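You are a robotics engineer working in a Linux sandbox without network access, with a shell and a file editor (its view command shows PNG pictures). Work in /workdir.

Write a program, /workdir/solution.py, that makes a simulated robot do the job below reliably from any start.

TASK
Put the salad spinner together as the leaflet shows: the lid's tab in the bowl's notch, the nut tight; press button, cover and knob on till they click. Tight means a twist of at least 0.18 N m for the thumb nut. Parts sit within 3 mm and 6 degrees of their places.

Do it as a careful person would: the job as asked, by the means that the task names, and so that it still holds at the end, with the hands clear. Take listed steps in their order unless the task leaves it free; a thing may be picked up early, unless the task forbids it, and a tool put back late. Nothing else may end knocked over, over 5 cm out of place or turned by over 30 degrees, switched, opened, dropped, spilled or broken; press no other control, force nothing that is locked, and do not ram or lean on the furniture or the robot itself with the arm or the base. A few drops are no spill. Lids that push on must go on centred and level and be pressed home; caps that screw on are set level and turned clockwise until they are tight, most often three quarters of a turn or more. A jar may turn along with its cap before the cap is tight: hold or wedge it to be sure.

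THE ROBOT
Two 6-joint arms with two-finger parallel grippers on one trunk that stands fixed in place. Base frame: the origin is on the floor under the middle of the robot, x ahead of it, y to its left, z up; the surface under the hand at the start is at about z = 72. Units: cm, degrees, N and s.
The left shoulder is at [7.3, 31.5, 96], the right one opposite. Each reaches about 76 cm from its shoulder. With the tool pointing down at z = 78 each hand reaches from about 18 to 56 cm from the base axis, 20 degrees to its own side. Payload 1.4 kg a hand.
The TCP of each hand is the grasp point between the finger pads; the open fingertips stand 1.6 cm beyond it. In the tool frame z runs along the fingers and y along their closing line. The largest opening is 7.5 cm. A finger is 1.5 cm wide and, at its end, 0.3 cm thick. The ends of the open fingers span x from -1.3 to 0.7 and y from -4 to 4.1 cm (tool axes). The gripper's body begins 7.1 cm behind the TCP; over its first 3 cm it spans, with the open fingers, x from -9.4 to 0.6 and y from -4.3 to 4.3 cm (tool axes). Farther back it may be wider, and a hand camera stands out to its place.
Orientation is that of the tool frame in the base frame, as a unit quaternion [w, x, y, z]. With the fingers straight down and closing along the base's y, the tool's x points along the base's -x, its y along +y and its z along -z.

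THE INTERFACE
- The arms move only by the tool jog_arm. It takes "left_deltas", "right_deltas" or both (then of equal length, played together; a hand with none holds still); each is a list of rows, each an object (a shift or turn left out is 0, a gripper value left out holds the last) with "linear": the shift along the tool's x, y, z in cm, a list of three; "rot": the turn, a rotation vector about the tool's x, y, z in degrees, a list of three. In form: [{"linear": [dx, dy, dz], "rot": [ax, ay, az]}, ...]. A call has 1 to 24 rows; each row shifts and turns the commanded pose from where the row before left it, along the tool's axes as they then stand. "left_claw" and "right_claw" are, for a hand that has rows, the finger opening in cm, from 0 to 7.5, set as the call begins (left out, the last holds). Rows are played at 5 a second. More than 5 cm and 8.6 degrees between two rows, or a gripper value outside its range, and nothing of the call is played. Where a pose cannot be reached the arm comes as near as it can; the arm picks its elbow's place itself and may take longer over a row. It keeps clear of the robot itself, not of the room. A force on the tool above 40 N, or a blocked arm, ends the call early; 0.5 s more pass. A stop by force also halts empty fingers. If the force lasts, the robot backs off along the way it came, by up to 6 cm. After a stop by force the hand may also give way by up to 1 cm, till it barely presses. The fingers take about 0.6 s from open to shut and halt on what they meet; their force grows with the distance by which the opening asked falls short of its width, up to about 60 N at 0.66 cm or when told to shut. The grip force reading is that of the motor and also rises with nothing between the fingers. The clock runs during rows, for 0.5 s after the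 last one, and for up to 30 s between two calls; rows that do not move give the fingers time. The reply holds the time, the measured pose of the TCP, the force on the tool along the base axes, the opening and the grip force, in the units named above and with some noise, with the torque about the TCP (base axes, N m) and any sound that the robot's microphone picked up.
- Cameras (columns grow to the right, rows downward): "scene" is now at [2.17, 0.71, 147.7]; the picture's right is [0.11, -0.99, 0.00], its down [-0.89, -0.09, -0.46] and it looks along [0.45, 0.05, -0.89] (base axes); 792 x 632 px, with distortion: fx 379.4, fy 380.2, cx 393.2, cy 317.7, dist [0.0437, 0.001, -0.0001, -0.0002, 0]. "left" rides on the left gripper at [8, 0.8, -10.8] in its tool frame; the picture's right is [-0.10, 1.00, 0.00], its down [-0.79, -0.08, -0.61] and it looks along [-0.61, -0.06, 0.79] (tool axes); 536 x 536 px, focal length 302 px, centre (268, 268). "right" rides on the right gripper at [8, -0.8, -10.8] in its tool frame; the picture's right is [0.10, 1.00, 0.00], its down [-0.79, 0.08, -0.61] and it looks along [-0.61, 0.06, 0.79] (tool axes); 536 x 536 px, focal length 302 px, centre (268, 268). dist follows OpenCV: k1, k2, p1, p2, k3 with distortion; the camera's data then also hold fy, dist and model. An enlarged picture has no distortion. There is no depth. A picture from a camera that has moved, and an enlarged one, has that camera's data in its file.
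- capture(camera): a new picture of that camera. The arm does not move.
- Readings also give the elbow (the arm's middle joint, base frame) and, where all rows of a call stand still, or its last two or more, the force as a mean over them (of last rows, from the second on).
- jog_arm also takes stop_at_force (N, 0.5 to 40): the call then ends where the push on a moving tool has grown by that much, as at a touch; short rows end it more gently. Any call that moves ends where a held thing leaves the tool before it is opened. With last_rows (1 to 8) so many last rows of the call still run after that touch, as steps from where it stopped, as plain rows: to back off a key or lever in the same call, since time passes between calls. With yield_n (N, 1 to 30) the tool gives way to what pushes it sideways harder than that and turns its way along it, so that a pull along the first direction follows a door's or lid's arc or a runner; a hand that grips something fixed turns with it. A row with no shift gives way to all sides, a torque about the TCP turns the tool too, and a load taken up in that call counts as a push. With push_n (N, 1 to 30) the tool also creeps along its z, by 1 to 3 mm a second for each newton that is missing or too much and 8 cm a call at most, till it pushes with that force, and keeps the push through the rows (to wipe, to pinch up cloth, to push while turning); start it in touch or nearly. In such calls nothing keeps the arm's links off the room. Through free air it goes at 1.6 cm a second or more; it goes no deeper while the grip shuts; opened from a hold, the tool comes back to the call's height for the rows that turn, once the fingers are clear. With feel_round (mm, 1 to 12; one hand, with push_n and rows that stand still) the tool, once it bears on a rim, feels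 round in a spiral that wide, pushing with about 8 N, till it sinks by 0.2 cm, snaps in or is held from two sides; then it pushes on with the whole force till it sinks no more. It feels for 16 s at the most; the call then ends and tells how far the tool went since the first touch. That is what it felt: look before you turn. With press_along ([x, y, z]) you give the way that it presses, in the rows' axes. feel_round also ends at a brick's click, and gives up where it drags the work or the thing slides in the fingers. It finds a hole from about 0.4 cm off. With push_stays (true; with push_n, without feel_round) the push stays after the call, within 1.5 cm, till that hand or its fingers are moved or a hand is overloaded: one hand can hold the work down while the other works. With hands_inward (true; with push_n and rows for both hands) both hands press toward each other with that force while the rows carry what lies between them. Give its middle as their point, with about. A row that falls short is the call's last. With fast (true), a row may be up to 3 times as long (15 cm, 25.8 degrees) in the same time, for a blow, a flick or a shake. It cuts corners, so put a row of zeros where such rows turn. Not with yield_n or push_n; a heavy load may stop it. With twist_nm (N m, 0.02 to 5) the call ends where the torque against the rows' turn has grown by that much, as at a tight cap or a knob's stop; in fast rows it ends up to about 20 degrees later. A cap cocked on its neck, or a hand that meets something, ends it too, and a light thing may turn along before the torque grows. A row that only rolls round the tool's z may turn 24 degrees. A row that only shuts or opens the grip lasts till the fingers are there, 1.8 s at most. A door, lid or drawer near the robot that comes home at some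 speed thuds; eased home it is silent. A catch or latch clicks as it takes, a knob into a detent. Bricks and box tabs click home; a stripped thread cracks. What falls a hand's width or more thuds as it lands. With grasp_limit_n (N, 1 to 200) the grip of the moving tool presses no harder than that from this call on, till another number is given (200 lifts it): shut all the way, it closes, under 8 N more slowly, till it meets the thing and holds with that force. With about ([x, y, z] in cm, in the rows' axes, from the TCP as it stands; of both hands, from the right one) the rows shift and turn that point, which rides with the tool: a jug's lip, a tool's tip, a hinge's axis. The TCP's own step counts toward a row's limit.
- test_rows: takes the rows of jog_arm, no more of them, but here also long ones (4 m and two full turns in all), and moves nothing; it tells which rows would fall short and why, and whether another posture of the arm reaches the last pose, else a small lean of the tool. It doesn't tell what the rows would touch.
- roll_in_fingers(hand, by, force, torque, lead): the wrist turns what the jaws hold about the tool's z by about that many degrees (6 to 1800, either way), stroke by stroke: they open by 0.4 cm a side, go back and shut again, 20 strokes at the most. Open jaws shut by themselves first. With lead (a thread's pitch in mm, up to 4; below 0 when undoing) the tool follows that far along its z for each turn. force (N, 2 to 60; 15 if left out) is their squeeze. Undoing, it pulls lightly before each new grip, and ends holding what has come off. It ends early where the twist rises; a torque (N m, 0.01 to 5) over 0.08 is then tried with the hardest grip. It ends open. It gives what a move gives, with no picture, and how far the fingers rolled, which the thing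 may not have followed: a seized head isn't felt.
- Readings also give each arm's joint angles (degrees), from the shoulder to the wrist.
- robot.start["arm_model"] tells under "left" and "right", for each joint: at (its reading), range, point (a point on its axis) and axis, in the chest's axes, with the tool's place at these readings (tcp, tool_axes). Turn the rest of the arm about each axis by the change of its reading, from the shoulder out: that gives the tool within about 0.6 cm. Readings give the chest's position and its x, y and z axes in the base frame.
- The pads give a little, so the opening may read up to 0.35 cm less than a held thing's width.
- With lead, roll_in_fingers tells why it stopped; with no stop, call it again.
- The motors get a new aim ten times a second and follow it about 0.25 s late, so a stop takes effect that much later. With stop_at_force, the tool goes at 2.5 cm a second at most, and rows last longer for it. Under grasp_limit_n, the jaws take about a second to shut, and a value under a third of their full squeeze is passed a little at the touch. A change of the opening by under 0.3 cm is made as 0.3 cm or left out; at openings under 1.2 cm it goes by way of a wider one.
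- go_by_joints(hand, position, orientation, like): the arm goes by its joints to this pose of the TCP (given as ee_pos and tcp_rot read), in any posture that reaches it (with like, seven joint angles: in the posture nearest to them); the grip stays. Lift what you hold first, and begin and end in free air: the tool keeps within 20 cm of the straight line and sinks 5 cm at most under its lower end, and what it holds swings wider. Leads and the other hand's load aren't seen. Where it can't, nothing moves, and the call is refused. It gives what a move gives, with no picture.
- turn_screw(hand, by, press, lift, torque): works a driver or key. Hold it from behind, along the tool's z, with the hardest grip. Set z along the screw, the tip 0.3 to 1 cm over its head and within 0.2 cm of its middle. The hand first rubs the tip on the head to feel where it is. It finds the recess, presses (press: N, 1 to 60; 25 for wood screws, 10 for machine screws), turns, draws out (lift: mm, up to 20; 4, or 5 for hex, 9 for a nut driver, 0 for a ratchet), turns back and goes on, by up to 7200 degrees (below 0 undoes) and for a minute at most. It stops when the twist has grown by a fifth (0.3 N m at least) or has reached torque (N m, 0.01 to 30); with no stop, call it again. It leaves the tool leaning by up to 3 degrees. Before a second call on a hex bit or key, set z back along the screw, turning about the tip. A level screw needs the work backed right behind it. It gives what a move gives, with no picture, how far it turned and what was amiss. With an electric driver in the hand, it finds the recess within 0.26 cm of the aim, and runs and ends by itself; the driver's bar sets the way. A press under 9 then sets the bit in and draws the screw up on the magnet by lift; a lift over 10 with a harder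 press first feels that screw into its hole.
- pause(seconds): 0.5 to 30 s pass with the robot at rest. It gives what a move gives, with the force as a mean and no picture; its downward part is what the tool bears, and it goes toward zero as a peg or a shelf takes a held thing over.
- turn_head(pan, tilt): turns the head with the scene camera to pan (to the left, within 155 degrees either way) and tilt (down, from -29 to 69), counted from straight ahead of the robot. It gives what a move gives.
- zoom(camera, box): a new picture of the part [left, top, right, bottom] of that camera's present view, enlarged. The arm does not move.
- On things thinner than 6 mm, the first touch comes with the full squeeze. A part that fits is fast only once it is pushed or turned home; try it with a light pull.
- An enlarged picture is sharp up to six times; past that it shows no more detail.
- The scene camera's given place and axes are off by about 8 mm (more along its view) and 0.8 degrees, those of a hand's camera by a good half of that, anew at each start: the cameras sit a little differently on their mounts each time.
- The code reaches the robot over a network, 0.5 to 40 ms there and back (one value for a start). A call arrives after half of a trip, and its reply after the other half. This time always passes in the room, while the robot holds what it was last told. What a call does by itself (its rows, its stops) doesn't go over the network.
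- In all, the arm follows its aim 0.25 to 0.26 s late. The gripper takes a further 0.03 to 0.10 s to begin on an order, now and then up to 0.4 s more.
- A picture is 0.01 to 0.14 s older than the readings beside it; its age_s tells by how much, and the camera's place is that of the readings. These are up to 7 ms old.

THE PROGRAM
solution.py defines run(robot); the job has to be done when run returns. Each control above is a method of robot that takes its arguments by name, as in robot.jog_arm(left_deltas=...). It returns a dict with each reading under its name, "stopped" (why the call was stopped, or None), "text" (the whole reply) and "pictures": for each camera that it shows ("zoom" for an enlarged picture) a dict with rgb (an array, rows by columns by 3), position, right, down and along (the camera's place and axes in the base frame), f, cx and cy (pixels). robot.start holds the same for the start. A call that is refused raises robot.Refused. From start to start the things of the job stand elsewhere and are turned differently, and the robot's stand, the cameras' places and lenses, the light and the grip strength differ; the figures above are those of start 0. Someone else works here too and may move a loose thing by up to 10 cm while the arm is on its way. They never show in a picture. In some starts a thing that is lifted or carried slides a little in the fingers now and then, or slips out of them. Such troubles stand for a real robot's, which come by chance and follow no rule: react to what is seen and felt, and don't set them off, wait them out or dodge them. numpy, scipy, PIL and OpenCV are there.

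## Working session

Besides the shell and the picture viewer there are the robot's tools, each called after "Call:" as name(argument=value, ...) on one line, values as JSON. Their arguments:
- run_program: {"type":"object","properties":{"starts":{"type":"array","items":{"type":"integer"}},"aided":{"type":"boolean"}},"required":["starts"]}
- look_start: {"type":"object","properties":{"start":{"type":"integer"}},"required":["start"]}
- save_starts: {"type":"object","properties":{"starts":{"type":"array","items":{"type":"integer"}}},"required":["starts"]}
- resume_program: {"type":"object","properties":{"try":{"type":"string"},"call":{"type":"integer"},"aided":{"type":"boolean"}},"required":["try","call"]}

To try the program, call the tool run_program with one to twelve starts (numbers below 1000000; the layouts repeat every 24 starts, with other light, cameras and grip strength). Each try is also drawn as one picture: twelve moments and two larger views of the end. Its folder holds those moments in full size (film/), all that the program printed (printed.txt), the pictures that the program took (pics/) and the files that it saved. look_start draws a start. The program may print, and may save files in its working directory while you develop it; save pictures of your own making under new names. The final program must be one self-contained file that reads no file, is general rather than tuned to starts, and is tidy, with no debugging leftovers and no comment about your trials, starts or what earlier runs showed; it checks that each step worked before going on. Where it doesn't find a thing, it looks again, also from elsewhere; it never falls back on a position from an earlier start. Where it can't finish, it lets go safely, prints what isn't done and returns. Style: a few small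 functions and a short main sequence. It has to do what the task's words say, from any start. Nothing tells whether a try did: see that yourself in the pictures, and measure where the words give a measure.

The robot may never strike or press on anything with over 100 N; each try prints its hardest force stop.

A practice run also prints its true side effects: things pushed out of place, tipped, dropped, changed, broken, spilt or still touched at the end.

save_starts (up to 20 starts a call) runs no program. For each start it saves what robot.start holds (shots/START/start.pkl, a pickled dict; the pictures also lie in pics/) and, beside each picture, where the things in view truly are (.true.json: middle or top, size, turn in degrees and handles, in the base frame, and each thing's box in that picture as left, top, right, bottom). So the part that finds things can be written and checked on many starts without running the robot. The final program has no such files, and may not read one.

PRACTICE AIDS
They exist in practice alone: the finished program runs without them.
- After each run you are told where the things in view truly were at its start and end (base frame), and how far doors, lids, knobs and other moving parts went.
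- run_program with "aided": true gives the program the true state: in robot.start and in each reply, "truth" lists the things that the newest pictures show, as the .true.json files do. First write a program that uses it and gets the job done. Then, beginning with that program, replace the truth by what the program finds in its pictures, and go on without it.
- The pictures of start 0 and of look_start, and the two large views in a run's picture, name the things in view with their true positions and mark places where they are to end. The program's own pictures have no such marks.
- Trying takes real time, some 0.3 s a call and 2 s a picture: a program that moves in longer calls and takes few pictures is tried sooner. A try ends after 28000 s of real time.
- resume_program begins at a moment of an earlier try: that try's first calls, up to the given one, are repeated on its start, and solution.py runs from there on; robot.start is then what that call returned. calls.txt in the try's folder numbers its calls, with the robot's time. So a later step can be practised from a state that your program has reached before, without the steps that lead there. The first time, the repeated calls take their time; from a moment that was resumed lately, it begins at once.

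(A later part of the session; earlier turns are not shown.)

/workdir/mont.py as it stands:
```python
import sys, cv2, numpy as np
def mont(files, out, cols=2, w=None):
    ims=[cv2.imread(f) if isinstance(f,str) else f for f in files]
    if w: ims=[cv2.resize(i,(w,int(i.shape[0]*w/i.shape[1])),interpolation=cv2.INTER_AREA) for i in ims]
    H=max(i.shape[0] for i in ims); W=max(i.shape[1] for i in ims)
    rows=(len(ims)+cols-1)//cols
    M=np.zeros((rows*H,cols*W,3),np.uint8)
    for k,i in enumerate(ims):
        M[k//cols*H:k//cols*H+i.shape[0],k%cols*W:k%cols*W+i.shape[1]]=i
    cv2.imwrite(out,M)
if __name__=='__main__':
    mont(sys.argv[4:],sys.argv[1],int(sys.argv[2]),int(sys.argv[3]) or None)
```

```bash
cd /workdir && cat src/plan.py src/parts.py src/survey.py
```

```text
# ---------------------------------------------------------------- choosing how to take a part

def solids(things):
    """Each loft of the (shape, pose, wall) things as a box with round corners; with a wall, as a tube."""
    frames, sizes = [], []
    for shape, T, wall in things:
        for points in (piece.reshape(-1, 3) for piece in shape.lofts):
            middle, half = (points.max(0) + points.min(0)) / 2, np.ptp(points, axis=0) / 2
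            corner = (half[:2].sum() - np.abs(points - middle)[:, :2].sum(1).max()) / (2 - np.sqrt(2))
            frames.append(inv(T @ pose(middle)))
            sizes.append([*half, min(corner, *half[:2]), wall or 99])
    return np.array(frames), np.array(sizes)


@functools.cache
def hand_points(opening):
    """Points on the hand, its wrist's motor and its camera's line of sight, each with the room it needs."""
    shares = np.r_[0:2:0.2, 2:3.01:0.125]
    rings = np.array([np.interp(shares, range(4), column) for column in FINGER.reshape(4, -1).T]).T.reshape(-1, 4, 3)
    one = np.concatenate([rings[:, a] + (rings[:, b] - rings[:, a]) * s for a, b in ((0, 1), (3, 2)) for s in np.linspace(0, 1, 4)])
    one = np.c_[one + [0, opening / 2, 0], 0.1 + 0.1 * np.maximum(-one[:, 2], 0)]
    body = [[x, y, z, 1.5] for x in (-9.4, -6, -2.7, 0.6) for y in (-4.3, -1.5, 1.5, 4.3) for z in (-7.5, -11, -15)]
    camera = [[8.5, 0, -11.4, 3.1], [4, 0, -10.5, 2.0], *([8 * s, 0, -10.8 * s, 0.2] for s in (0.35, 0.5, 0.65, 0.8))]
    wrist = [[x - 4.4, y, -16.6, 4.0] for x, y in circle(6.3, 12)[3:10]]
    return np.concatenate([one, one * [1, -1, 1, 1], body, camera, wrist])


def room(T, hand, obstacles, floor):
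    """How far the hand, in this pose, stays clear of the obstacles and of the floor."""
    points, need = apply(T, hand[:, :3]), hand[:, 3]
    frames, sizes = obstacles
    near = np.linalg.norm(frames[:, :3] @ T[:, 3], axis=1) < np.linalg.norm(sizes[:, :3], axis=1) + 24
    frames, sizes = frames[near], sizes[near, None]
    d = np.abs(points @ frames[:, :3, :3].transpose(0, 2, 1) + frames[:, None, :3, 3]) - sizes[..., :3]
    flat = d[..., :2] + sizes[..., 3:4]
    side = np.linalg.norm(np.maximum(flat, 0), axis=2) + np.minimum(flat.max(2), 0) - sizes[..., 3]
    side = np.maximum(side, -side - sizes[..., 4])
    distance = np.hypot(np.maximum(side, 0), np.maximum(d[..., 2], 0)) + np.minimum(np.maximum(side, d[..., 2]), 0)
    ground = points[:, 2] - np.where(need > 1.4, BOARD, floor)
    return (np.minimum(distance.min(0, initial=99), ground) - need).min()


def awkwardness(arm, T):
    """What it costs to hold the tool in these poses; endless near the joints' limits."""
    q, slope = arm.joints(T), T[..., 2, 2]
    cost = (q[..., 4] / 45) ** 2 + (q[..., 5] / 65) ** 2 + (np.maximum(-30 - q[..., 2], 0) / 9) ** 2 + 9 * np.maximum(0.8 + slope, 0) ** 2
    return np.where(((q > LOW + 6) & (q < HIGH - 6)).all(-1) & (slope < -0.3), cost, np.inf)


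def screening(T, eye, point):
    """What it costs that the wrist, in these tool poses, stands between the eye and the point."""
    wrist = T[..., :3, :3] @ [-4.4, 0, -14] + T[..., :3, 3]
    return (np.maximum(15 - np.linalg.norm(np.cross(wrist - eye, unit(point - eye)), axis=-1), 0) / 5) ** 2


def cheapest(costs, limit):
    """The indices of the costs under the limit, cheapest first."""
    under = np.nonzero(costs < limit)
    return np.transpose(under)[np.argsort(costs[under])]


def free_spots(view, part, others):
    """For either side and the middle, a place near the robot where the table looks bare and even."""
    spots, reach = [], part.shape.radius + 1.5
    disc = np.concatenate([np.c_[circle(r, 30), np.zeros(30)] for r in np.linspace(0.3, reach, 8)])
    for wish in ((35, 25), (35, 0), (35, -25)):
        places = np.mgrid[-5:13:1.5, -13:13.1:1.5, :1].reshape(3, -1).T + [*wish, BOARD]
        colours = np.log(view.sample(view.project(places[:, None] + disc)[0]) + 10)
        colours -= 0.7 * colours.mean(2, keepdims=True)
        uneven = np.linalg.norm(colours - np.median(colours, axis=1, keepdims=True), axis=2).max(1)
        gaps = np.min([np.linalg.norm((places - apply(other.pose, other.shape.middle))[:, :2], axis=1) - other.shape.radius for other in others], axis=0)
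        costs = 30 * np.maximum(uneven - 0.1, 0) + np.linalg.norm(places[:, :2] - wish, axis=1) / 8 + np.maximum(reach + 5 - gaps, 0) / 2
        spots.append((costs.min(), places[costs.argmin()]))
    return [spot for cost, spot in spots if cost < max(3, min(spots, key=first)[0] + 0.5)]


class Move:
    """A way to take a part from its start to a goal: to its seat if it goes home, else to a spot on the table."""

    def __init__(self, cost, arm, grip, width, start, goal, home):
        self.cost, self.arm, self.grip, self.width = cost, arm, grip, width
        self.start, self.goal, self.home = start, goal, home

    def gripping(self):
        return max(self.width - 0.6, 0.1) < self.arm.opening < self.width + 0.6


class Planner:
    """Chooses the least awkward way to move a part, with room for the hand at both ends."""

    def __init__(self, arms, part, seats, obstacles, eye):
        self.arms, self.part, self.seats, self.obstacles = arms, part, np.array(seats), obstacles
        self.grips, self.widths, self.ranks = part.grips
        self.around, self.known = solids(obstacles), {}
        hands = self.seats[:, None] @ self.grips
        self.seating = 1.6 * self.holding(hands)
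        if part.name == 'basket':
            self.seating += screening(hands, eye, apply(seats[0], part.shape.middle))
        if not part.big and part.name != 'cover':
            # The hand camera of a hand that leans far sees the lid too much from the side.
            self.seating += (np.maximum(np.degrees(np.arccos(np.clip(-hands[..., 2, 2], -1, 1))) - 41, 0) / 7) ** 2
        self.plenty = 7 + min(self.seating.min(), 20)

    def holding(self, poses):
        return np.array([awkwardness(arm, poses) for arm in self.arms])

    def squeeze(self, T, opening, things, floor):
        """What it costs that the hand has little room; it may brush a thing only as a last resort."""
        gap = room(T, hand_points(min(opening, 7.5)), things, floor)
        return np.inf if gap < -0.4 else 8 - 20 * gap if gap < 0 else 3 * max(0.15 - gap, 0)

    def taking(self, start):
        """The squeeze, by grip, of taking the part from this pose."""
        things = solids(self.obstacles + [(self.part.shape, start, None)] * (self.part.name != 'basket'))
        on_edge = min(abs(tilt(start) - flat) for flat in (0, 180, *self.part.lying)) > 4
        floor = min(apply(start, self.part.shape.points)[:, 2].min() + 0.6 * on_edge, BOARD + 2)
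        return lambda k: self.squeeze(start @ self.grips[k], self.widths[k] + 1.4, things, floor)

    def leaving(self, a, k):
        """The cost of the best seat for this arm and grip, and that seat."""
        best = np.inf, None
        for s, in cheapest(self.seating[a, :, k], self.seating[a, :, k].min() + 1):
            T = rise(self.part.drop) @ self.seats[s] @ self.grips[k]
            key = (np.round(T, 2) + 0.0).tobytes(), self.widths[k]
                self.known[key] = 0 if self.part.name == 'basket' else self.squeeze(T, self.widths[k] + 0.7, self.around, TABLE)
            best = min(best, (self.seating[a, s, k] + self.known[key], self.seats[s]), key=first)
        return best

    def direct(self, start, limit=np.inf):
        """The best move from the start to a seat, or None if it would cost more than the limit."""
        costs, taking, best = self.holding(start @ self.grips) + self.ranks, self.taking(start), None
        bounds = costs + self.seating.min(1)
        for a, k in cheapest(bounds, limit):
            if bounds[a, k] >= limit:
                break
            cost, seat = self.leaving(a, k)
            if cost + costs[a, k] < limit and (cost := cost + costs[a, k] + taking(k)) < limit:
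                limit, best = cost, Move(cost, self.arms[a], self.grips[k], self.widths[k], start, seat, True)
        return best

    def detour(self, start, spots, limit):
        """The best move to one of the spots, counting what is left to do from there."""
        part, taking, best, seen = self.part, self.taking(start), None, set()
        costs = self.holding(start @ self.grips) + self.ranks
        for k in np.nonzero(costs.min(0) < limit)[0]:
            costs[:, k] += taking(k)
        usable = np.nonzero(costs.min(0) < limit)[0]
        hands = np.array([hand_pose(spot + 2 * UP, heading, lean) for spot in spots for heading in ROUND for lean in range(-50, 51, 10)])
        turns = hands[:, None, :3, :3] @ self.grips[usable, :3, :3].transpose(0, 2, 1)
        tilts = np.degrees(np.arccos(np.clip(turns[..., 2, 2], -1, 1)))
        rests = np.where((tilts < 45) | (part.name == 'crank'), 0, part.lying[0])
        slack = abs(tilts - np.where(rests, np.maximum(rests, 85), 0))
        toppling = np.where(slack < np.where(rests, 21, SWAY.get(part.name, 21)), np.minimum((slack / 14) ** 2, 0.5 + slack / 12), np.inf)
        # A part is laid on its side only on its way to standing upright.
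        upright = tilt(start) < (100 if part.name == 'cover' else 45)
        toppling[upright & (rests > 0)] = np.inf
        bounds = costs[:, None, usable] + self.holding(hands)[..., None] + 1.5 + toppling
        headings = np.degrees(np.where(rests, np.arctan2(turns[..., 1, 2], turns[..., 0, 2]), np.arctan2(turns[..., 1, 0], turns[..., 0, 0])))
        kinds = np.round(headings % np.where(rests, 360, part.period or 1) / 20)
        for a, h, u in cheapest(bounds, limit):
            kind, k = (*hands[h, :2, 3], rests[h, u], kinds[h, u]), usable[u]
            if bounds[a, h, u] >= limit or kind in seen:
                continue
            goal = resting(part, pose(R=turns[h, u]), *hands[h, :2, 3], BOARD)
            cost = bounds[a, h, u] + self.squeeze(goal @ self.grips[k], self.widths[k] + 1.2, self.around, BOARD)
            if cost < limit:
                seen.add(kind)
                settled = pose(R=rot(unit(np.cross(UP, goal[:3, 2])) * (rests[h, u] - tilts[h, u]))) @ goal
                later = self.direct(resting(part, settled, *hands[h, :2, 3], BOARD), min(limit - cost, self.plenty))
                # With no way home from there, upright is best, and next to it lying with the top toward the robot.
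                cost += later.cost if later else self.plenty + rests[h, u] / 60 * (2 + goal[0, 2]) + 6 * upright
            if cost < limit:
                limit, best = cost, Move(cost, self.arms[a], self.grips[k], self.widths[k], start, goal, False)
        return best


TABLE, BOARD, THREAD = 72.0, 72.8, 0.75
# Windows of hue, saturation and brightness (as a multiple of the picture's median).
COLOURS = {'white': ((-99, 199), (-1, 55), (1.12, 9)), 'black': ((-99, 199), (-1, 100), (0, 0.58)),
           'green': ((35, 68), (100, 999), (0.3, 9)), 'yellow': ((17.5, 30), (165, 999), (0.4, 9)),
           'orange': ((7, 16.5), (172, 999), (0.5, 9)), 'red': ((-8, 6), (140, 999), (0.4, 9))}
SPOKES = {'drive plate': 8, 'small gear': 12, 'large gear': 24}
# Turns after which a part looks nearly, but not quite, the same.
TWINS = {'drive plate': (0, 45), 'lid': (0, -8, 8), 'small gear': (0, 30, 60), 'large gear': range(0, 90, 15), 'cover': (0, 180)}
# Tilts from which the squat parts right themselves when let go.
SWAY = {'bush': 36, 'small gear': 38, 'large gear': 42, 'crank': 70, 'nut': 36}
ROUND = range(0, 360, 15)


class Part:
    """What is known of a part.

    blob: core radius, outer radius and height of its patch of colour; period: the turn that leaves it unchanged (0 if round);
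    leaning, lying: the tilts at which it may be found on an edge or on its side;
    holds: (point where the fingertips may cross it, headings of the hand, width), best first;
    mate, seat: the part that carries it, and its origin in that part's frame;
    gates: heights over the seat where it must be centred, and how well;
    drop: how far over the seat it may be let go."""

    def __init__(self, name, colour=None, blob=None, period=0, leaning=(), lying=(), holds=(), mate=None, seat=None, gates=(), drop=0.1, play=0):
        self.name, self.shape, self.colour, self.blob = name, SHAPES[name], colour, blob
        self.period, self.leaning, self.lying = period, leaning, lying
        self.mate, self.seat, self.gates, self.drop, self.play = mate, seat, gates, drop, play
        self.big = self.shape.radius > 6
        self.pose, self.placed, self.fast, self.tight = None, False, False, False
        grips = [(pose(point) @ hand_pose((0, 0, 0), heading, lean) @ pose(UP * np.interp(abs(lean), (45, 65, 115, 135), (0, 0.55, 0.55, 0.1)) - TIP),
                  width, 0.6 * rank) for rank, (points, headings, width) in enumerate(holds)
                 for point, heading in zip(np.broadcast_to(points, (len(headings), 3)), headings) for lean in range(-180, 180, 5)]
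        if name == 'knob':
            grips += [(pose(self.shape.middle) @ turn(z=spin) @ turn(x=side) @ hand_pose((0, 0, 1), 0, 0), 3.3, 0.6)
                      for spin in range(0, 360, 10) for side in (90, -90)]
        self.grips = [np.array(column) for column in zip(*grips)]

    def attitudes(self):
        """The ways it may be turned as it lies about."""
        spins = np.arange(3) * 120 / SPOKES[self.name] if self.name in SPOKES else np.arange(0, self.period or 1, 15)
        flat = [turn(y=angle) @ turn(z=spin) for angle in ([0] if self.big else [0, 180]) for spin in spins]
        leaning = [turn(z=a) @ turn(y=angle) @ turn(z=spin - a) for angle in self.leaning
                   for a in range(0, 360, 60 if angle < 25 else 30) for spin in spins]
        lying = [turn(z=a) @ turn(y=angle) @ turn(z=spin) for angle in self.lying
                 for a in range(0, 360, 30) for spin in (spins if self.period < 360 else (0, 90, 180, 270))]
        return flat + leaning + lying

    def shun(self, grip):
        """Make grips like this one, which went wrong, a worse choice."""
        grips, _, ranks = self.grips
        ranks += 0.7 * ((grips[:, :3, :3] * grip[:3, :3]).sum((1, 2)) > 2.85)

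    def odds(self, T):
        """Parts mostly stand upright."""
        return 1.0 if tilt(T) < 4 or self.name == 'knob' else 0.85 if self.name == 'crank' and tilt(T) > 40 else 0.96


def make_parts():
    """The parts in the leaflet's order."""
    rim = [[apply(turn(z=a), (0, y, z)) for a in ROUND for y in (8.22, -8.22)] for z in (6.45, 6.7)]
    parts = [
        Part('bowl'),
        Part('basket', 'green', (7.0, 15.0, 4.0), holds=[(points, np.repeat(ROUND, 2), 0.46) for points in rim],
             mate='bowl', seat=(0, 0, 0.9), gates=[(9.0, 0.5), (1.9, 0.15)], drop=1.3),
        Part('drive plate', 'white', (7.0, 13.0, 1.7), 90,
             holds=[((0, 0, 1.0), ROUND, 1.54), ((0, 0, 1.7), ROUND, 1.54), ((0, 0, 2.9), ROUND, 0.8)],
             mate='bowl', seat=(0, 0, 8.72), gates=[(2.3, 0.25), (0.8, 0.12)], drop=0.2, play=1),
        Part('lid', 'white', (8.0, 14.0, 1.8), 360,
             holds=[((*AXLE, 2.0), ROUND, 0.76), ((*AXLE, 3.2), ROUND, 0.76), ((*BOSS, 0.5), ROUND, 3.0)],
             mate='bowl', seat=(0, 0, 10.29), gates=[(3.0, 0.25), (0.7, 0.1)], drop=0.03, play=1),
        Part('bush', 'black', (1.7, 3.5, 1.2), 0, (20, 40), (90,), [((0, 0, 0.7), ROUND, 3.2), ((0, 0, 0.95), ROUND, 3.2)],
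             mate='lid', seat=(0, 0, -0.6), gates=[(3.05, 0.12), (1.65, 0.1)], drop=0.3),
        Part('small gear', 'yellow', (1.3, 3.0, 1.2), 90, (20, 38), (113, 90, 70),
             [((0, 0, 0.42), ROUND, 2.6), ((0, 0, 0.6), ROUND, 2.6), ((0, 0, 1.15), ROUND, 1.76)],
             mate='drive plate', seat=(0, 0, 2.45), gates=[(1.55, 0.04)], drop=0.3, play=10),
        Part('large gear', 'orange', (2.5, 5.0, 1.5), 90, (17,), (120,),
             [((0, 0, 1.4), ROUND, 2.04), ((0, 0, 1.9), ROUND, 2.04), ((0, 0, 0.45), ROUND, 4.85)],
             mate='lid', seat=(*AXLE, 0.85), gates=[(4.63, 0.06), (1.1, 0.1)], drop=0.2, play=3),
        Part('button', 'red', (1.6, 3.5, 1.6), 0, (30, 100), (73,), [((0, 0, 1.85), ROUND, 2.8)],
             mate='lid', seat=(*BOSS, 0.02), gates=[(1.38, 0.1)], drop=0.3),
        Part('cover', 'green', (4.0, 8.0, 2.5), 360, (9,), (90,), [((0, 0, 1.5), (0, 180), 5.8), ((0, 0, 2.1), (0, 180), 5.8)],
             mate='lid', seat=(AXLE[0] - 1.41, 0, 0), gates=[(5.5, 0.4), (2.6, 0.2), (1.75, 0.1), (0.6, 0.06)], drop=0.05, play=0.3),
        Part('crank', 'white', (2.2, 6.0, 1.2), 360, (18,), (90, 163), [((*PIN, 1.2), ROUND, 0.8), ((*PIN, 1.5), ROUND, 0.8), ((0.6, 0, 0.45), (0, 180), 2.8)],
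             mate='large gear', seat=(0, 0, 2.6), gates=[(2.05, 0.15), (0.9, 0.04)], drop=0.05, play=6),
        Part('nut', 'black', (1.5, 3.5, 1.2), 0, (18, 35), (90,), [((0, 0, 0.45), ROUND, 2.6), ((0, 0, 0.7), ROUND, 2.6)],
             mate='lid', seat=(*AXLE, 4.37 + THREAD), gates=[(0.4, 0.06)], drop=0.05),
        Part('knob', 'green', (1.6, 3.8, 1.7), 0, (60, 110), (86,), [((0, 0, 1.2), ROUND, 2.4), ((0, 0, 1.8), ROUND, 2.4)],
             mate='crank', seat=(*PIN, 0.9), gates=[(1.7, 0.08)], drop=0.6)]
    return {part.name: part for part in parts}


# ---------------------------------------------------------------- finding the parts

def likeness(view, colour):
    """Which pixels of the view have this colour."""
    hsv = cv2.cvtColor(view.smooth / 255, cv2.COLOR_RGB2HSV) * [0.5, 255, 1]
    hsv[..., 0] = (hsv[..., 0] + 20) % 180 - 20
    hsv[..., 2] /= np.median(hsv[..., 2])
    if colour == 'black':
        hsv[..., 1] *= np.minimum(2 * hsv[..., 2], 1)
    low, high = np.transpose(COLOURS[colour])
    return ((hsv > low) & (hsv < high)).all(2)


def silhouette(view, shape, T):
    mask = np.zeros(view.rgb.shape[:2], np.uint8)
    for corners in np.clip(view.project(apply(T, shape.triangles))[0], -3000, 3000).round().astype(np.int32):
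        cv2.fillConvexPoly(mask, corners, 1)
    return mask


def blobs(view, part, known):
    """Places on the table with a patch of the part's colour and size, likeliest first."""
    if part.name == 'bowl':
        guesses = [pose([x, y, TABLE]) for x in (40, 52, 64) for y in range(-48, 49, 12)]
        fits = search(view, part.shape, guesses, 7, keep=8, doubt=(1.0, 0.5))
        return [view.at_height(view.project(apply(T, part.shape.middle))[0], TABLE + part.shape.middle[2]) for _, T in fits]
    if part.colour == 'white':
        mask = view.smooth.min(2) / np.median(view.smooth.max(2))
    else:
        mask = likeness(view, part.colour).astype(np.float32)
    for other in known:
        if other.colour == part.colour:
            mask[cv2.dilate(silhouette(view, other.shape, other.pose), np.ones((5, 5))) > 0] = np.median(mask)
    core, around, height = part.blob
    x, y = np.mgrid[15:90:0.3, -78:78:0.3]
    grid = np.dstack([x, y, np.full_like(x, TABLE + height)])
    uv = view.project(grid)[0].astype(np.float32)
    plan = cv2.GaussianBlur(cv2.remap(mask, uv[..., 0], uv[..., 1], cv2.INTER_LINEAR), (0, 0), core / 0.6)
    ring = [np.roll(plan, shift, (0, 1)) for shift in circle(around / 0.3, 12).round().astype(int)]
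    response = (plan - np.sort(ring, axis=0)[-3]) * (x > 23) * (x < (78 if part.big else 71))
    peaks = (response >= cv2.dilate(response, np.ones((int(around * 4) | 1,) * 2))) & (response > 0.08)
    return grid[peaks][np.argsort(-response[peaks])]


def resting(part, attitude, x, y, floor):
    """The part's pose, so turned, with its middle over (x, y) and its lowest point on the floor."""
    points, middle = apply(attitude, part.shape.points), apply(attitude, part.shape.middle)
    return pose([x - middle[0], y - middle[1], floor - points[:, 2].min()]) @ attitude


def overlap(view, part, T, liking, blockers):
    """How well the part's colour fills its silhouette and ends with it; 1 where colour tells nothing."""
    if part.big or part.colour == 'white':
        return 1.0
    inside = silhouette(view, part.shape, T)
    width = int(0.25 * view.f / view.project(T[:3, 3])[1]) + 2
    around = cv2.dilate(inside, np.ones((2 * width + 1,) * 2)) > 0
    for body, place in blockers:
        if isinstance(body, Hand):
            around &= silhouette(view, body, place) == 0
    inside, liking = (inside > 0) & around, liking & around
    return min(1.0, 0.25 + (inside & liking).sum() / max(1, (inside | liking).sum()))


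def polish(view, shape, T, blockers, doubt):
    """Fit afresh from poses close by, since edges that lie close together are easily mistaken."""
    best = fit(view, shape, T, blockers, (3, 1.8), doubt)
    for _ in range(3):
        score, T = best
        pivot = apply(T, shape.middle)
        depth = view.project(pivot)[1]
        size = min(0.03 * shape.radius + 0.04, 8 * depth / view.f)
        axes = np.array([*view.camera[:3, :2].T, unit(pivot - view.eye) * min(depth / shape.radius, 3 * doubt[0] / size)])
        shifts = np.r_[axes, -axes, 2 * axes[2:], -2 * axes[2:]] * size
        turns = np.r_[axes[:2], -axes[:2]] * min(np.degrees(1.5 * size / shape.radius), doubt[-2] if len(doubt) > 2 else doubt[1])
        for step in np.r_[np.c_[shifts, 0 * shifts], np.c_[0 * turns, turns]]:
            best = max(best, fit(view, shape, nudged(T, step, pivot), blockers, (4, 2.5, 1.8), doubt, 400), key=first)
        if best[0] < score + 0.02:
            break
    return best


def match(view, part, guesses, slack, doubt, blockers=(), twins=True):
    """The best fit near any of the guesses, as (score, pose); edges and colour both count."""
    liking = None if part.big else likeness(view, part.colour)
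    fits = search(view, part.shape, guesses, slack, liking, blockers, 5 if part.big else 10, doubt)
    if not fits:
        return 0.0, guesses[0]
    T = max(fits, key=lambda item: item[0] * overlap(view, part, item[1], liking, blockers) * part.odds(item[1]))[1]
    if part.name == 'bowl':
        T = mark_turn(view, T)
    score, T = polish(view, part.shape, T, blockers, doubt)
    if twins and part.name in TWINS:
        twins = [T @ turn(z=a) for a in TWINS[part.name]]
        score, T = max((fit(view, part.shape, P, blockers, (6, 3, 1.8), doubt, 1500) for P in twins), key=first)
    return score * max(overlap(view, part, T, liking, blockers), 0.8), T


def mark_turn(view, T):
    """Turn the bowl's pose so that its mark lies on the green triangle under the notch, if that shows."""
    x, z = np.mgrid[-1.4:1.41:0.1, 6.5:8.6:0.25].reshape(2, -1)
    inside = np.clip(((z - 7.1) * 0.9 / 1.75 - abs(x)) / 0.3 + 0.5, 0, 1)
    spins, lifts = np.mgrid[-180:180:0.2, -0.75:0.8:0.25].reshape(2, -1, 1)
    angles = np.radians(spins) + x / 9.6
    uv = view.project(apply(T, np.dstack([9.6 * np.sin(angles), -9.6 * np.cos(angles), z + lifts])))[0].astype(np.float32)
    green = cv2.remap(likeness(view, 'green').astype(np.float32), uv[..., 0], uv[..., 1], cv2.INTER_LINEAR)
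    response = green @ (inside / inside.sum() - 1.5 * (1 - inside) / (1 - inside).sum())
    return T @ turn(z=spins[response.argmax(), 0]) if response.max() > 0.55 else T


def locate(view, part, spot, floors, doubt):
    """Fit the part, however it lies on one of the floors, to the patch of colour at the spot."""
    pixel, guesses = view.project(spot)[0], []
    for floor in floors:
        for attitude in part.attitudes():
            level = apply(resting(part, attitude, 0, 0, floor), part.shape.middle)[2]
            guesses.append(resting(part, attitude, *view.at_height(pixel, level)[:2], floor))
    return match(view, part, guesses, min(4.0, 0.8 + 0.7 * part.shape.radius), doubt)
```

```bash
cd /workdir && cat lg.sh; cat show.py | head -40; W=220 ./lg.sh 054_start43 255 362 | cut -c1-230
```

```text
#!/bin/bash
# lg.sh RUN [from] [to] : condensed log
awk -v a=${2:-0} -v b=${3:-99999} '$1>=a && $1<=b' /workdir/runs/$1*/log.txt | grep -v "  step\|  lid \|  held \|    peck\|  watch " | cut -c1-${W:-170}
"""python show.py RUN pattern|from-to [cols] [size]: montage of annotated views"""
import sys,glob,cv2,re
from mont import mont
run=glob.glob(f'/workdir/runs/{sys.argv[1]}*')[0]; fs=[]
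for pat in sys.argv[2].split(','):
    m=re.fullmatch(r'(\d+)(?:-(\d+))?',pat)
    fs+=[f for f in sorted(glob.glob(run+'/v*.jpg')) if (int(m[1])<=int(f.split('/')[-1][1:5])<=int(m[2] or m[1]) if m else pat in f.split('/')[-1])]
cols=int(sys.argv[3]) if len(sys.argv)>3 else 4; size=int(sys.argv[4]) if len(sys.argv)>4 else 400
n=cols*(1600//size) if len(sys.argv)<6 else int(sys.argv[5])
if len(fs)>n: fs=[fs[round(i*(len(fs)-1)/(n-1))] for i in range(n)]
ims=[cv2.imread(f) for f in fs]; ims=[cv2.resize(i,None,fx=size/i.shape[1],fy=size/i.shape[1],interpolation=cv2.INTER_AREA) for i in ims]
ims=[cv2.copyMakeBorder(i,0,size-i.shape[0],0,0,0) for i in ims]
mont(ims,'/workdir/v/a.png',cols); print(len(fs))
 256  283   gripped 0.67 want 0.76 [ 0.11  0.03 -0.05  0.11 -2.04 -0.02]
 257  284   slid [ 0.01 -0.12  0.21 -0.    0.24  0.81] [6.4, 1.9, 1.5]
 258  285   slid [-0.06 -0.33  0.65 -0.5   0.4   1.23] [8.1, 1.3, 3.1]
 259  286   slid [-0.13  0.09 -0.11 -0.14  0.46  1.14] [6.7, 3.4, 1.5]
 260  286   slid [-0.16 -0.38  0.86 -1.14  0.34  1.16] [7.7, 2.3, 2.0]
 261  287   slid [-0.2  -0.28  0.73 -1.3   0.29  0.99] [5.8, 1.9, 1.0]
 262  288   slid [-0.27 -0.03  0.28 -1.17  0.27  1.02] [7.3, 2.5, 0.9]
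 263  289   slid [-0.36  0.11  0.05 -1.19  0.35  1.25] [8.1, 1.8, 0.5]
 264  289   slid [-0.35 -0.17  0.62 -1.86  0.12  1.29] [8.1, 1.2, 0.9]
 272  300   track lid 0.84 [-0.09 -0.18 -0.02  0.02 -0.22 -2.71]
 273  300   refind bush 0.91 (36.91 28.14 72.60 t23.5 y-1.6)
 273  300   swivel False 2.49 0.99 (54.96 -8.08 82.31 t0.0 y-105.2)
 274  300   plan bush left to (34.50 0.50 72.80 t0.0 y-45.0) cost 2.04 q [ -4.15  22.61  50.27 -94.3    3.92   1.66] [-45.4   55.36 -13.2  -40.18   2.21  -0.14] grip [0.2  0.   2.14]
 278  310   sight bush 0.89 (37.28 28.36 72.31 t23.3 y-1.2) [ 0.47  0.31 -0.5   0.15  0.16  0.07]
 282  314   sight bush 0.84 (37.29 28.53 72.22 t23.3 y-1.9) [ 0.01  0.17 -0.08  0.2  -0.01  0.09]
 286  317   sight bush 0.84 (37.34 28.38 72.23 t23.4 y-1.2) [ 0.05 -0.15  0.   -0.04 -0.08 -0.02]
 287  319   at grip [-0.   -0.03  0.06 -0.5  -0.72  0.03]
 289  322   gripped 3.07 want 3.20 [-0.1  -0.03  0.04 -0.62 -0.5   0.04]
 292  324 == checkpoint held bush real 441 cpu 68
 301  337   laid (34.41 0.51 72.14 t0.8 y-45.1) lowest 72.12
 309  349   track lid 0.84 [-0.02  0.   -0.    0.02 -0.17  0.02]
 310  349   refind bush 0.92 (34.39 0.56 72.08 t0.1 y-45.0)
 310  349   swivel False 2.49 0.99 (54.94 -8.08 82.31 t0.0 y-105.2)
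 310  349   plan bush right home cost 0.53 q [  47.63   36.48   32.36 -100.99   -2.42   -3.71] [ 26.42  45.43 -11.6  -65.16  -8.46 -12.45] grip [-0.   -0.66  1.99]
 315  360   sight bush 0.83 (34.43 0.88 72.20 t0.4 y-44.6) [ 0.18  0.32 -0.2   0.3  -0.02  0.  ]
 319  364   sight bush 0.80 (34.40 0.85 72.20 t0.5 y-43.9) [-0.03 -0.03 -0.    0.01  0.16  0.  ]
 322  366   sight bush 0.74 (34.37 0.96 72.21 t0.5 y-48.1) [-0.03  0.12  0.02  0.05 -0.13 -0.  ]
 324  368   at grip [-0.04  0.02 -0.08  0.18 -0.11  0.18]
 326  371   gripped 3.07 want 3.20 [ 0.01  0.02 -0.06  0.18 -0.26  0.18]
 329  373 == checkpoint held bush real 476 cpu 72
 335  381   align [ 0.17 -0.02  0.68 -0.39 -1.   -0.15]
 337  382   align [ 0.15  0.01  0.33 -0.11 -0.65 -0.44]
 339  383   align [-0.08  0.   -0.04  0.03  0.3  -0.6 ]
 343  386   PECK bush 3.05 to [-0.29 -0.01  2.22  0.05 -0.33 -0.55]
 345  387   align [-0.16 -0.01  0.31  0.19  0.2  -0.44]
 347  388   MISHAP bush it has slipped
 351  394    REPLY jog_arm ['stopped in row 7 (right hand): the held thing left the tool; the commanded pose is now the measured one']
 351  394   MISHAP clearing the right arm stopped in row 7 (right hand): the held thing left the tool; the commanded pose is now the measured one
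 359  405   track lid 0.27 [-1.51  0.59  0.   -0.02 -0.11 19.86]
 360  405   track lid 0.34 [-1.85  0.73 -0.   -0.02 -0.07 16.46]
 361  405   refind bush 0.30 (53.58 -7.48 83.04 t5.9 y-77.1)
```

```bash
cd /workdir && cat src/debug.py; cat src/vis.py
```

```text
import pickle, time, base64, os, traceback
np.set_printoptions(precision=2, suppress=True, linewidth=220)
DBG = dict(level=LEVEL_VALUE, t=0.0, calls=0, views=[], moves=[], robot=None, t0=time.time(), stop=STOP_VALUE, log=open('log.txt', 'w'))


def dbg(*args, level=1):
    if level <= DBG['level']:
        print('%4d %4.0f' % (DBG['calls'], DBG['t']), *[('%.2f' % a if isinstance(a, float) else a) for a in args], flush=True, file=DBG['log'])


def dbg_pose(T):
    return '(%.2f %.2f %.2f t%.1f y%.1f)' % (*T[:3, 3], tilt(T), yaw_of(T))


def dbg_reply(arm, reply):
    DBG['moves'].append(dict(call=DBG['calls'], side=arm.side, aim=inverse(arm.side, arm.aim), q=arm.q, load=arm.load and arm.load.name,
                             **{k[len(arm.side) + 1:]: v for k, v in reply.items() if k.startswith(arm.side + '_')}))


def dbg_view(name, view, items, blockers=(), only=True):
    if not only:
        return
    small = view.rgb[:, :, ::-1].copy()
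    for n, (sh, T) in enumerate(items):
        P, _ = outline(view, sh, T, [x for m, x in enumerate(items) if m != n] + list(blockers), 350)
        for u in view.project(apply(T, P))[0]:
            cv2.circle(small, (int(u[0] * 16), int(u[1] * 16)), 12, [(255, 0, 0), (255, 0, 255), (255, 255, 0), (0, 0, 255)][n % 4], -1, cv2.LINE_AA, 4)
    text = '%d %s' % (DBG['calls'], name)
    cv2.putText(small, text, (3, 18), 0, 0.6, (0, 0, 0), 3); cv2.putText(small, text, (3, 18), 0, 0.6, (255, 255, 255), 1)
    cv2.imwrite('v%04d_%s.jpg' % (DBG['calls'], name.split(':')[0].replace(' ', '_')), small, [1, 80])
    names = {id(s): n for n, s in SHAPES.items()}
    DBG['views'].append(dict(call=DBG['calls'], name=name, camera=view.camera, f=view.f, centre=view.centre, items=[(names.get(id(s)), T) for s, T in items],
                             blockers=[(names.get(id(s)), T) for s, T in blockers], arms=[(a.pose, a.opening, a.q) for a in DBG['job'].arms]))


def dbg_truth(*names):
    found = ['%s %s t%s y%s' % (t['name'].split()[-1], t['centre'], t.get('tilt'), t.get('yaw')) for t in DBG['robot'].last.get('truth', []) if any(n in t['name'] for n in names)]
    if found:
        dbg('   TRUTH', ' | '.join(found))


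class DbgRobot:
    def __init__(self, robot, start=None):
        self._r, self.start, self.Refused, self.last = robot, start or robot.start, robot.Refused, robot.start

    def __getattr__(self, name):
        f = getattr(self._r, name)

        def call(**kw):
            DBG['calls'] += 1
            r = self.last = f(**kw)
            DBG['t'] = r.get('t', DBG['t'])
            known = ('t:', 'left_', 'right_', 'chest', 'head pan', 'truth')
            extra = [l[:200] for l in r['text'].splitlines() if l.strip() and not l.startswith(known) and not any(w in l for w in ('joints allow', 'stops so far', 'of its own'))]
            if extra:
                dbg('   REPLY', name, extra)
            return r
        return call


def dbg_checkpoint(job, name, move=None):
    start = dict(DBG['robot'].start)
    start['pictures'] = {k: {**v, 'rgb': v['rgb'].shape} for k, v in start['pictures'].items()}
    start.pop('truth', None); start.pop('arm_model', None); start['text'] = ''
    simple = lambda o: {k: v for k, v in vars(o).items() if k not in ('robot', 'camera', 'reply', 'move', 'load') and isinstance(v, (np.ndarray, float, int, bool, str, type(None)))}
    state = dict(start=start, calls=DBG['calls'], head=(job.head.pose, job.head.camera.f, job.head.camera.centre, job.head.camera.size), arms=[simple(a) for a in job.arms],
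                 parts={n: dict(pose=p.pose, placed=p.placed, fast=p.fast, tight=p.tight) for n, p in job.parts.items()}, name=name, facing=job.facing,
                 move=move and (move.arm.load.name, move.arm.side, move.grip, move.width, move.goal, move.start, move.home))
    pickle.dump(state, open('ck_%s.pkl' % name.replace(' ', '_'), 'wb'))
    dbg('== checkpoint', name, 'real %.0f' % (time.time() - DBG['t0']), 'cpu %.0f' % time.process_time())
    if name.replace(' ', '_') == DBG['stop']:
        raise KeyboardInterrupt


def dbg_begin(job):
    DBG['job'] = job


def dbg_main(run_job):
    def run(robot):
        try:
            if RESUME_VALUE:
                state = pickle.loads(base64.b64decode(RESUME_VALUE))
                start = state['start']
                start['pictures'] = {k: {**v, 'rgb': np.zeros(v['rgb'], np.uint8)} for k, v in start['pictures'].items()}
                r = DBG['robot'] = DbgRobot(robot, start)
                DBG['calls'] = state['calls']
                job = Job(r)
                job.head = Head.__new__(Head)
                job.head.camera = Camera(r, 'scene', start['pictures']['scene'])
                job.head.pose, job.head.camera.f, job.head.camera.centre, job.head.camera.size = state['head']
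                for a, s in zip(job.arms, state['arms']):
                    vars(a).update(s)
                for n, s in state['parts'].items():
                    vars(job.parts[n]).update(s)
                DBG['job'] = job
                job.bowl.placed = True
                job.facing = state.get('facing', -89.0)
                job.move = None
                if state.get('move'):
                    n, side, grip, width, goal, start, home = state['move']
                    arm = job.arms[side == 'right']
                    arm.load, job.move = job.parts[n], Move(0, arm, grip, width, start, goal, home)
                    arm.move = job.move
                    if 'experiment' not in globals():
                        job.put(arm.load, job.move) if home else job.lay(arm.load, arm, goal)
                        job.park(arm)
                        dbg_checkpoint(job, n)
                (experiment if 'experiment' in globals() else Job.assemble)(job)
            else:
                DBG['robot'] = DbgRobot(robot)
                run_job(DBG['robot'])
        except KeyboardInterrupt:
            print('stopped early')
        except Exception:
            print(traceback.format_exc()[-300:]); dbg(traceback.format_exc())
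        finally:
            pickle.dump(DBG['views'], open('views.pkl', 'wb'))
            pickle.dump(DBG['moves'], open('moves.pkl', 'wb'))
            print('real time %.0f s, cpu %.0f s, calls %d' % (time.time() - DBG['t0'], time.process_time(), DBG['calls']))
    return run


run = dbg_main(run)


# ---------------------------------------------------------------- shapes and edge fitting

class Shape:
    """Solids given as capped lofts (rings x points x 3, bottom up, anticlockwise), with their edges."""

    def __init__(self, *lofts):
        self.lofts = lofts
        ends, normals, triangles = [], [], []
        for loft in lofts:
            caps = loft[[0, -1]].mean(1, keepdims=True).repeat(loft.shape[1], axis=1)
            a = np.concatenate([caps[:1], loft, caps[1:]])
            b = np.roll(a, -1, axis=1)
            n = unit(np.cross(b[1:] - a[:-1], a[1:] - b[:-1]))
            ends += [np.stack([a[1:-1], b[1:-1]], 2), np.stack([a[1:-2], a[2:-1]], 2)]
            normals += [np.stack([n[:-1], n[1:]], 2), np.stack([np.roll(n, 1, axis=1), n], 2)[1:-1]]
            triangles += [np.stack([a[1:-1], b[1:-1], b[2:]], 2), np.stack([a[:-2], b[1:-1], a[1:-1]], 2)]
        self.ends = np.concatenate([e.reshape(-1, 2, 3) for e in ends])
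        self.normals = np.concatenate([n.reshape(-1, 2, 3) for n in normals])
        self.triangles = np.concatenate([t.reshape(-1, 3, 3) for t in triangles])
        self.sharp = (self.normals[:, 0] * self.normals[:, 1]).sum(1) < 0.82
        self.points = np.concatenate([loft.reshape(-1, 3) for loft in lofts])
        self.middle = (self.points.min(0) + self.points.max(0)) / 2
        self.radius = np.linalg.norm(self.points - self.middle, axis=1).max()


def loft(*rings, at=(0, 0)):
    """Rings are pairs of a flat outline and its height."""
    return np.array([np.c_[np.add(outline, at), np.full(len(outline), z)] for outline, z in rings])


def circle(radius, n=40):
    a = np.arange(n) * 2 * np.pi / n
    return np.reshape(radius, (-1, 1)) * np.c_[np.cos(a), np.sin(a)]


def lathe(*profile, at=(0, 0), n=40):
    return loft(*[(circle(r, n), z) for r, z in profile], at=at)


def prism(outline, bottom, top, at=(0, 0)):
    return loft((outline, bottom), (outline, top), at=at)


def oblong(length, width, corner=0.0):
    signs = np.array([[1, 1], [-1, 1], [-1, -1], [1, -1]])
    centres = signs * [length / 2 - corner, width / 2 - corner]
    if not corner:
        return centres
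    arcs = circle(corner, 24)
    return np.concatenate([c + np.roll(arcs, -6 * k, axis=0)[:7] for k, c in enumerate(centres)])


def cog(teeth, flank, phase=0.0):
    """Outline of a gear; the flank lists (radius, half width) from root to tip."""
    half = [(r, np.arcsin(w / r)) for r, w in flank]
    tooth = np.array([(r, -a) for r, a in half] + half[::-1])
    a = (np.arange(teeth)[:, None] * 2 * np.pi / teeth + tooth[:, 1] + np.radians(phase)).ravel()
    return np.tile(tooth[:, 0], teeth)[:, None] * np.c_[np.cos(a), np.sin(a)]


class View:
    """A picture without distortion, and the pose of its camera."""

    def __init__(self, picture, camera=None):
        self.rgb = np.ascontiguousarray(picture['rgb'])
        self.f, self.centre = picture['f'], np.array([picture['cx'], picture['cy']]) - 0.5
        self.size = np.array(self.rgb.shape[1::-1])
        self.camera = camera_pose(picture) if camera is None else camera
        self.eye = self.camera[:3, 3]
        self.smooth = cv2.GaussianBlur(self.rgb.astype(np.float32), (0, 0), 0.8)

    def moved(self, T):
        self.camera = T @ self.camera
        self.eye = self.camera[:3, 3]
        return self

    def project(self, points):
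        p = (points - self.eye) @ self.camera[:3, :3]
        depth = np.maximum(p[..., 2], 0.5)
        return p[..., :2] / depth[..., None] * self.f + self.centre, depth

    def ray(self, pixel):
        return unit(self.camera[:3, :3] @ np.r_[(pixel - self.centre) / self.f, 1])

    def at_height(self, pixel, z):
        ray = self.ray(pixel)
        return self.eye + ray * (z - self.eye[2]) / min(ray[2], -0.02)

    def sample(self, pixels):
        xy = pixels.astype(np.float32)
        return cv2.remap(self.smooth, xy[..., 0], xy[..., 1], cv2.INTER_LINEAR, borderMode=cv2.BORDER_REPLICATE)


def camera_pose(picture):
    axes = np.array([picture['right'], picture['down'], picture['along']], float).T
    return pose(picture['position'], Rotation.from_matrix(axes).as_matrix())


def cross2(a, b):
    return a[..., 0] * b[..., 1] - a[..., 1] * b[..., 0]


def hidden(view, points, triangles):
    """Which points lie behind any of the triangles."""
    uv, depth = view.project(points)
    corners, depths = view.project(triangles)
    area = cross2(corners[:, 1] - corners[:, 0], corners[:, 2] - corners[:, 0])
    corners, depths, area = corners[area < -1e-6], depths[area < -1e-6], area[area < -1e-6]
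    low, high = corners.min(1), corners.max(1)
    u, v = uv[:, :1], uv[:, 1:]
    i, j = np.nonzero((u >= low[:, 0]) & (u <= high[:, 0]) & (v >= low[:, 1]) & (v <= high[:, 1]))
    d = corners[j] - uv[i, None]
    share = cross2(d[:, [1, 2, 0]], d[:, [2, 0, 1]]) / area[j, None]
    covered = (share >= 0).all(1) & ((share / depths[j]).sum(1) * (depth[i] - 0.02) > 1)
    return np.bincount(i[covered], minlength=len(points)) > 0


def outline(view, shape, T, blockers=(), count=700):
    """Points of the shape's creases and contours that the view shows, and their directions."""
    eye = apply(inv(T), view.eye)
    facing = (shape.normals * (eye - shape.ends[:, :1])).sum(2) > 0
    edges = np.nonzero((facing[:, 0] != facing[:, 1]) | (shape.sharp & facing.any(1)))[0]
    uv = view.project(apply(T, shape.ends[edges]))[0]
    near = ((uv.max(1) > 0) & (uv.min(1) < view.size)).all(1)
    length = np.minimum(np.linalg.norm(uv[:, 1] - uv[:, 0], axis=1), 400) * near + 1e-9
    total = np.cumsum(length)
    steps = np.arange(0.5, count) * total[-1] / count
    k = np.searchsorted(total, steps)
    edges, share = edges[k], (total[k] - steps) / length[k]
    along = shape.ends[edges, 1] - shape.ends[edges, 0]
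    points = shape.ends[edges, 0] + along * share[:, None]
    lifted = apply(T, points + 0.012 * unit(shape.normals[edges].sum(1)))
    uv = view.project(lifted)[0]
    seen = ((uv > 3) & (uv < view.size - 4)).all(1)
    for body, place in [*blockers, (shape, T)]:
        seen[seen] = ~hidden(view, lifted[seen], apply(place, body.triangles))
    return points[seen], unit(along[seen])


def edge_offsets(view, points, along, reach):
    """For each point: the edge's normal in the picture, the way to the likeliest edge, its clarity."""
    uv = view.project(points)[0]
    tangent = unit(view.project(points + 0.01 * along)[0] - uv)
    normal = tangent[:, ::-1] * [1, -1]
    step = max(0.7, reach / 10)
    way = np.arange(-int(2.5 * reach / step) - 3, int(2.5 * reach / step) + 4) * step
    line = uv[:, None] + way[:, None] * normal[:, None]
    sides = [view.sample(line + k * (1.5 + step) * tangent[:, None]) for k in (-1, 0, 1)]
    colour = sum(sides) / 3
    rise = np.linalg.norm(colour[:, 2:] - colour[:, :-2], axis=2) / (2 * step) ** 0.6
    slant = np.linalg.norm(sides[2] - sides[0], axis=2)[:, 2:-2] / (2 * step) ** 0.6
    before, peak, after = rise[:, :-2], rise[:, 1:-1], rise[:, 2:]
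    contrast = np.maximum(peak - 0.4 * slant, 0) / (1.2 + 0.012 * colour[:, 2:-2].mean(2))
    clarity = contrast ** 2 / (contrast ** 2 + 1) * ((peak > before) & (peak >= after))
    way = way[2:-2] + 0.5 * step * (after - before) / np.maximum(2 * peak - before - after, 1e-6)
    best = np.argmax(clarity * np.exp(-0.5 * (way / reach) ** 2), axis=1)
    rows = np.arange(len(uv))
    return normal, np.where(clarity[rows, best] > 0, way[rows, best], 0), clarity[rows, best]


def pixel_slopes(view, points, normal, pivot):
    """How far the points move along their normals for a shift, and a turn about the pivot."""
    p = (points - view.eye) @ view.camera[:3, :3]
    g = np.c_[normal, -(normal * p[:, :2]).sum(1) / p[:, 2]] * (view.f / p[:, 2:]) @ view.camera[:3, :3].T
    return np.c_[g, np.cross(points - pivot, g) * np.radians(1)]


def nudged(T, step, pivot):
    return pose(pivot + step[:3], rot(step[3:])) @ pose(-pivot) @ T


def fit(view, shape, T, blockers=(), reach=(12, 6, 3, 1.5), doubt=(1.0, 10.0), count=700):
    """Draw the pose onto the picture's edges. Gives the share of edges that match, and the pose.

    The doubt (cm and degrees, or one for each base axis) tells how far the first pose may be off."""
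    stiffness = np.repeat(1 / np.square(doubt), 6 // len(doubt))
    gone, score = np.zeros(6), 0.0
    for span in reach:
        local, along = outline(view, shape, T, blockers, count)
        if len(local) < 12:
            return 0.0, T
        for _ in range(3):
            points, pivot = apply(T, local), apply(T, shape.middle)
            normal, way, clarity = edge_offsets(view, points, along @ T[:3, :3].T, span)
            slopes, step = pixel_slopes(view, points, normal, pivot), np.zeros(6)
            for scale in (span, 0.6 * span, 0.35 * span):
                weight = clarity / (1 + ((way - slopes @ step) / scale) ** 2) ** 2 / (2 * span) ** 2
                step = np.linalg.solve(slopes.T @ (slopes * weight[:, None]) + np.diag(stiffness),
                                       slopes.T @ (weight * way) - stiffness * gone)
            T, gone = nudged(T, step, pivot), gone + step
        score = np.mean(clarity * np.exp(-0.5 * ((way - slopes @ step) / (0.6 * span)) ** 2))
    return float(score), T


def edge_maps(view, shrink, liking=None):
    """Clarity of edges in a shrunken picture, one spread map for each of eight directions."""
    small = cv2.resize(view.smooth, None, fx=1 / shrink, fy=1 / shrink, interpolation=cv2.INTER_AREA)
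    gx, gy = cv2.Sobel(small, -1, 1, 0) / 4, cv2.Sobel(small, -1, 0, 1) / 4
    xx, yy, xy = (gx * gx).sum(2), (gy * gy).sum(2), (gx * gy).sum(2)
    clarity = (xx + yy) / (xx + yy + (3 + 0.08 * small.mean(2)) ** 2)
    if liking is not None:
        clarity *= 0.5 + 0.5 * cv2.dilate(cv2.resize(liking.astype(np.float32), small.shape[1::-1]), np.ones((3, 3)))
    angle = np.arctan2(2 * xy, xx - yy)
    maps = [clarity * np.maximum(np.cos(angle - k * np.pi / 4), 0) ** 2 for k in range(8)]
    return np.array([cv2.GaussianBlur(cv2.dilate(m.astype(np.float32), np.ones((3, 3))), (0, 0), 1.0) for m in maps])


def search(view, shape, guesses, slack, liking=None, blockers=(), keep=5, doubt=(1.5, 15.0)):
    """Slide each guess up to slack (cm) across the picture, and fit the best. Gives (score, pose), best first."""
    depth = view.project(apply(guesses[0], shape.middle))[1]
    shrink = max(1.5, shape.radius * view.f / depth / 30)
    span = int(slack * view.f / depth / shrink) + 1
    maps = np.pad(edge_maps(view, shrink, liking), ((0, 0), (span, span + 2), (span, span + 2)))
    windows = np.lib.stride_tricks.sliding_window_view(maps, (2 * span + 1, 2 * span + 1), axis=(1, 2))
    found = []
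    for T in guesses:
        local, along = outline(view, shape, T, blockers, 160)
        if len(local) < 10:
            continue
        points = apply(T, local)
        uv = view.project(points)[0]
        way = view.project(points + 0.01 * along @ T[:3, :3].T)[0] - uv
        direction = np.round(np.arctan2(way[:, 0], -way[:, 1]) * 8 / np.pi).astype(int) % 8
        u, v = (uv / shrink).astype(int).T
        scores = windows[direction, v, u].mean(0)
        down, right = np.array(np.unravel_index(scores.argmax(), scores.shape)) - span
        found.append((scores.max(), pose(view.camera[:3, :2] @ [right, down] * shrink * depth / view.f) @ T))
    found.sort(key=first, reverse=True)
    reach = np.geomspace(2.5 * shrink, 1.8, 4)
    fits = [fit(view, shape, T, blockers, reach, doubt, 350) for T in [T for _, T in found[:keep]] + guesses[:1]]
    return sorted(fits, key=first, reverse=True)
```

```bash
cd /workdir && python show.py 054_start43 330-362 4 400 16 && awk '$1>=329 && $1<=352' runs/054_start43/log.txt | cut -c1-200
```

```text
10
 329  373   held 0.74 [-0.09 -0.14  0.1  -0.59  0.04 -0.  ] opening 3.07
 329  373 == checkpoint held bush real 476 cpu 72
 332  379   lid 0.83 [ 0.16 -0.07  0.03  0.02 -0.32 -0.57]
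 335  381   lid 0.69 [-0.01  0.05  0.   -0.04  0.04  0.03]
 335  381   held 0.73 [ 0.01  0.   -0.01  0.01  0.14  0.  ] opening 3.07
 335  381   align [ 0.17 -0.02  0.68 -0.39 -1.   -0.15]
 337  382   lid 0.64 [-0.04 -0.   -0.03 -0.1   0.06  0.08]
 337  382   held 0.73 [ 0.01  0.   -0.    0.06 -0.05  0.  ] opening 3.07
 337  382   align [ 0.15  0.01  0.33 -0.11 -0.65 -0.44]
 339  383   lid 0.63 [-0.03  0.02  0.03 -0.02 -0.05  0.01]
 339  383   held 0.73 [ 0.   -0.   -0.   -0.02  0.01 -0.  ] opening 3.07
 339  383   align [-0.08  0.   -0.04  0.03  0.3  -0.6 ]
 343  386   lid 0.59 [-0.03  0.04  0.05 -0.02 -0.11 -0.02]
 343  386   held 0.75 [ 0.    0.   -0.   -0.04 -0.   -0.  ] opening 3.07
 343  386   PECK bush 3.05 to [-0.29 -0.01  2.22  0.05 -0.33 -0.55]
 345  387   lid 0.64 [ 0.01  0.05  0.04  0.04 -0.08 -0.04]
 345  387   held 0.76 [ 0.    0.   -0.    0.06  0.01  0.  ] opening 3.07
 345  387   align [-0.16 -0.01  0.31  0.19  0.2  -0.44]
 347  388   lid 0.60 [ 0.   -0.02 -0.08 -0.06 -0.03  0.01]
 347  388   held 0.19 [ 0.23 -0.35 -0.61 -0.64 -9.36 -0.18] opening 3.08
 347  388   MISHAP bush it has slipped
 351  394    REPLY jog_arm ['stopped in row 7 (right hand): the held thing left the tool; the commanded pose is now the measured one']
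 351  394   MISHAP clearing the right arm stopped in row 7 (right hand): the held thing left the tool; the commanded pose is now the measured one
```

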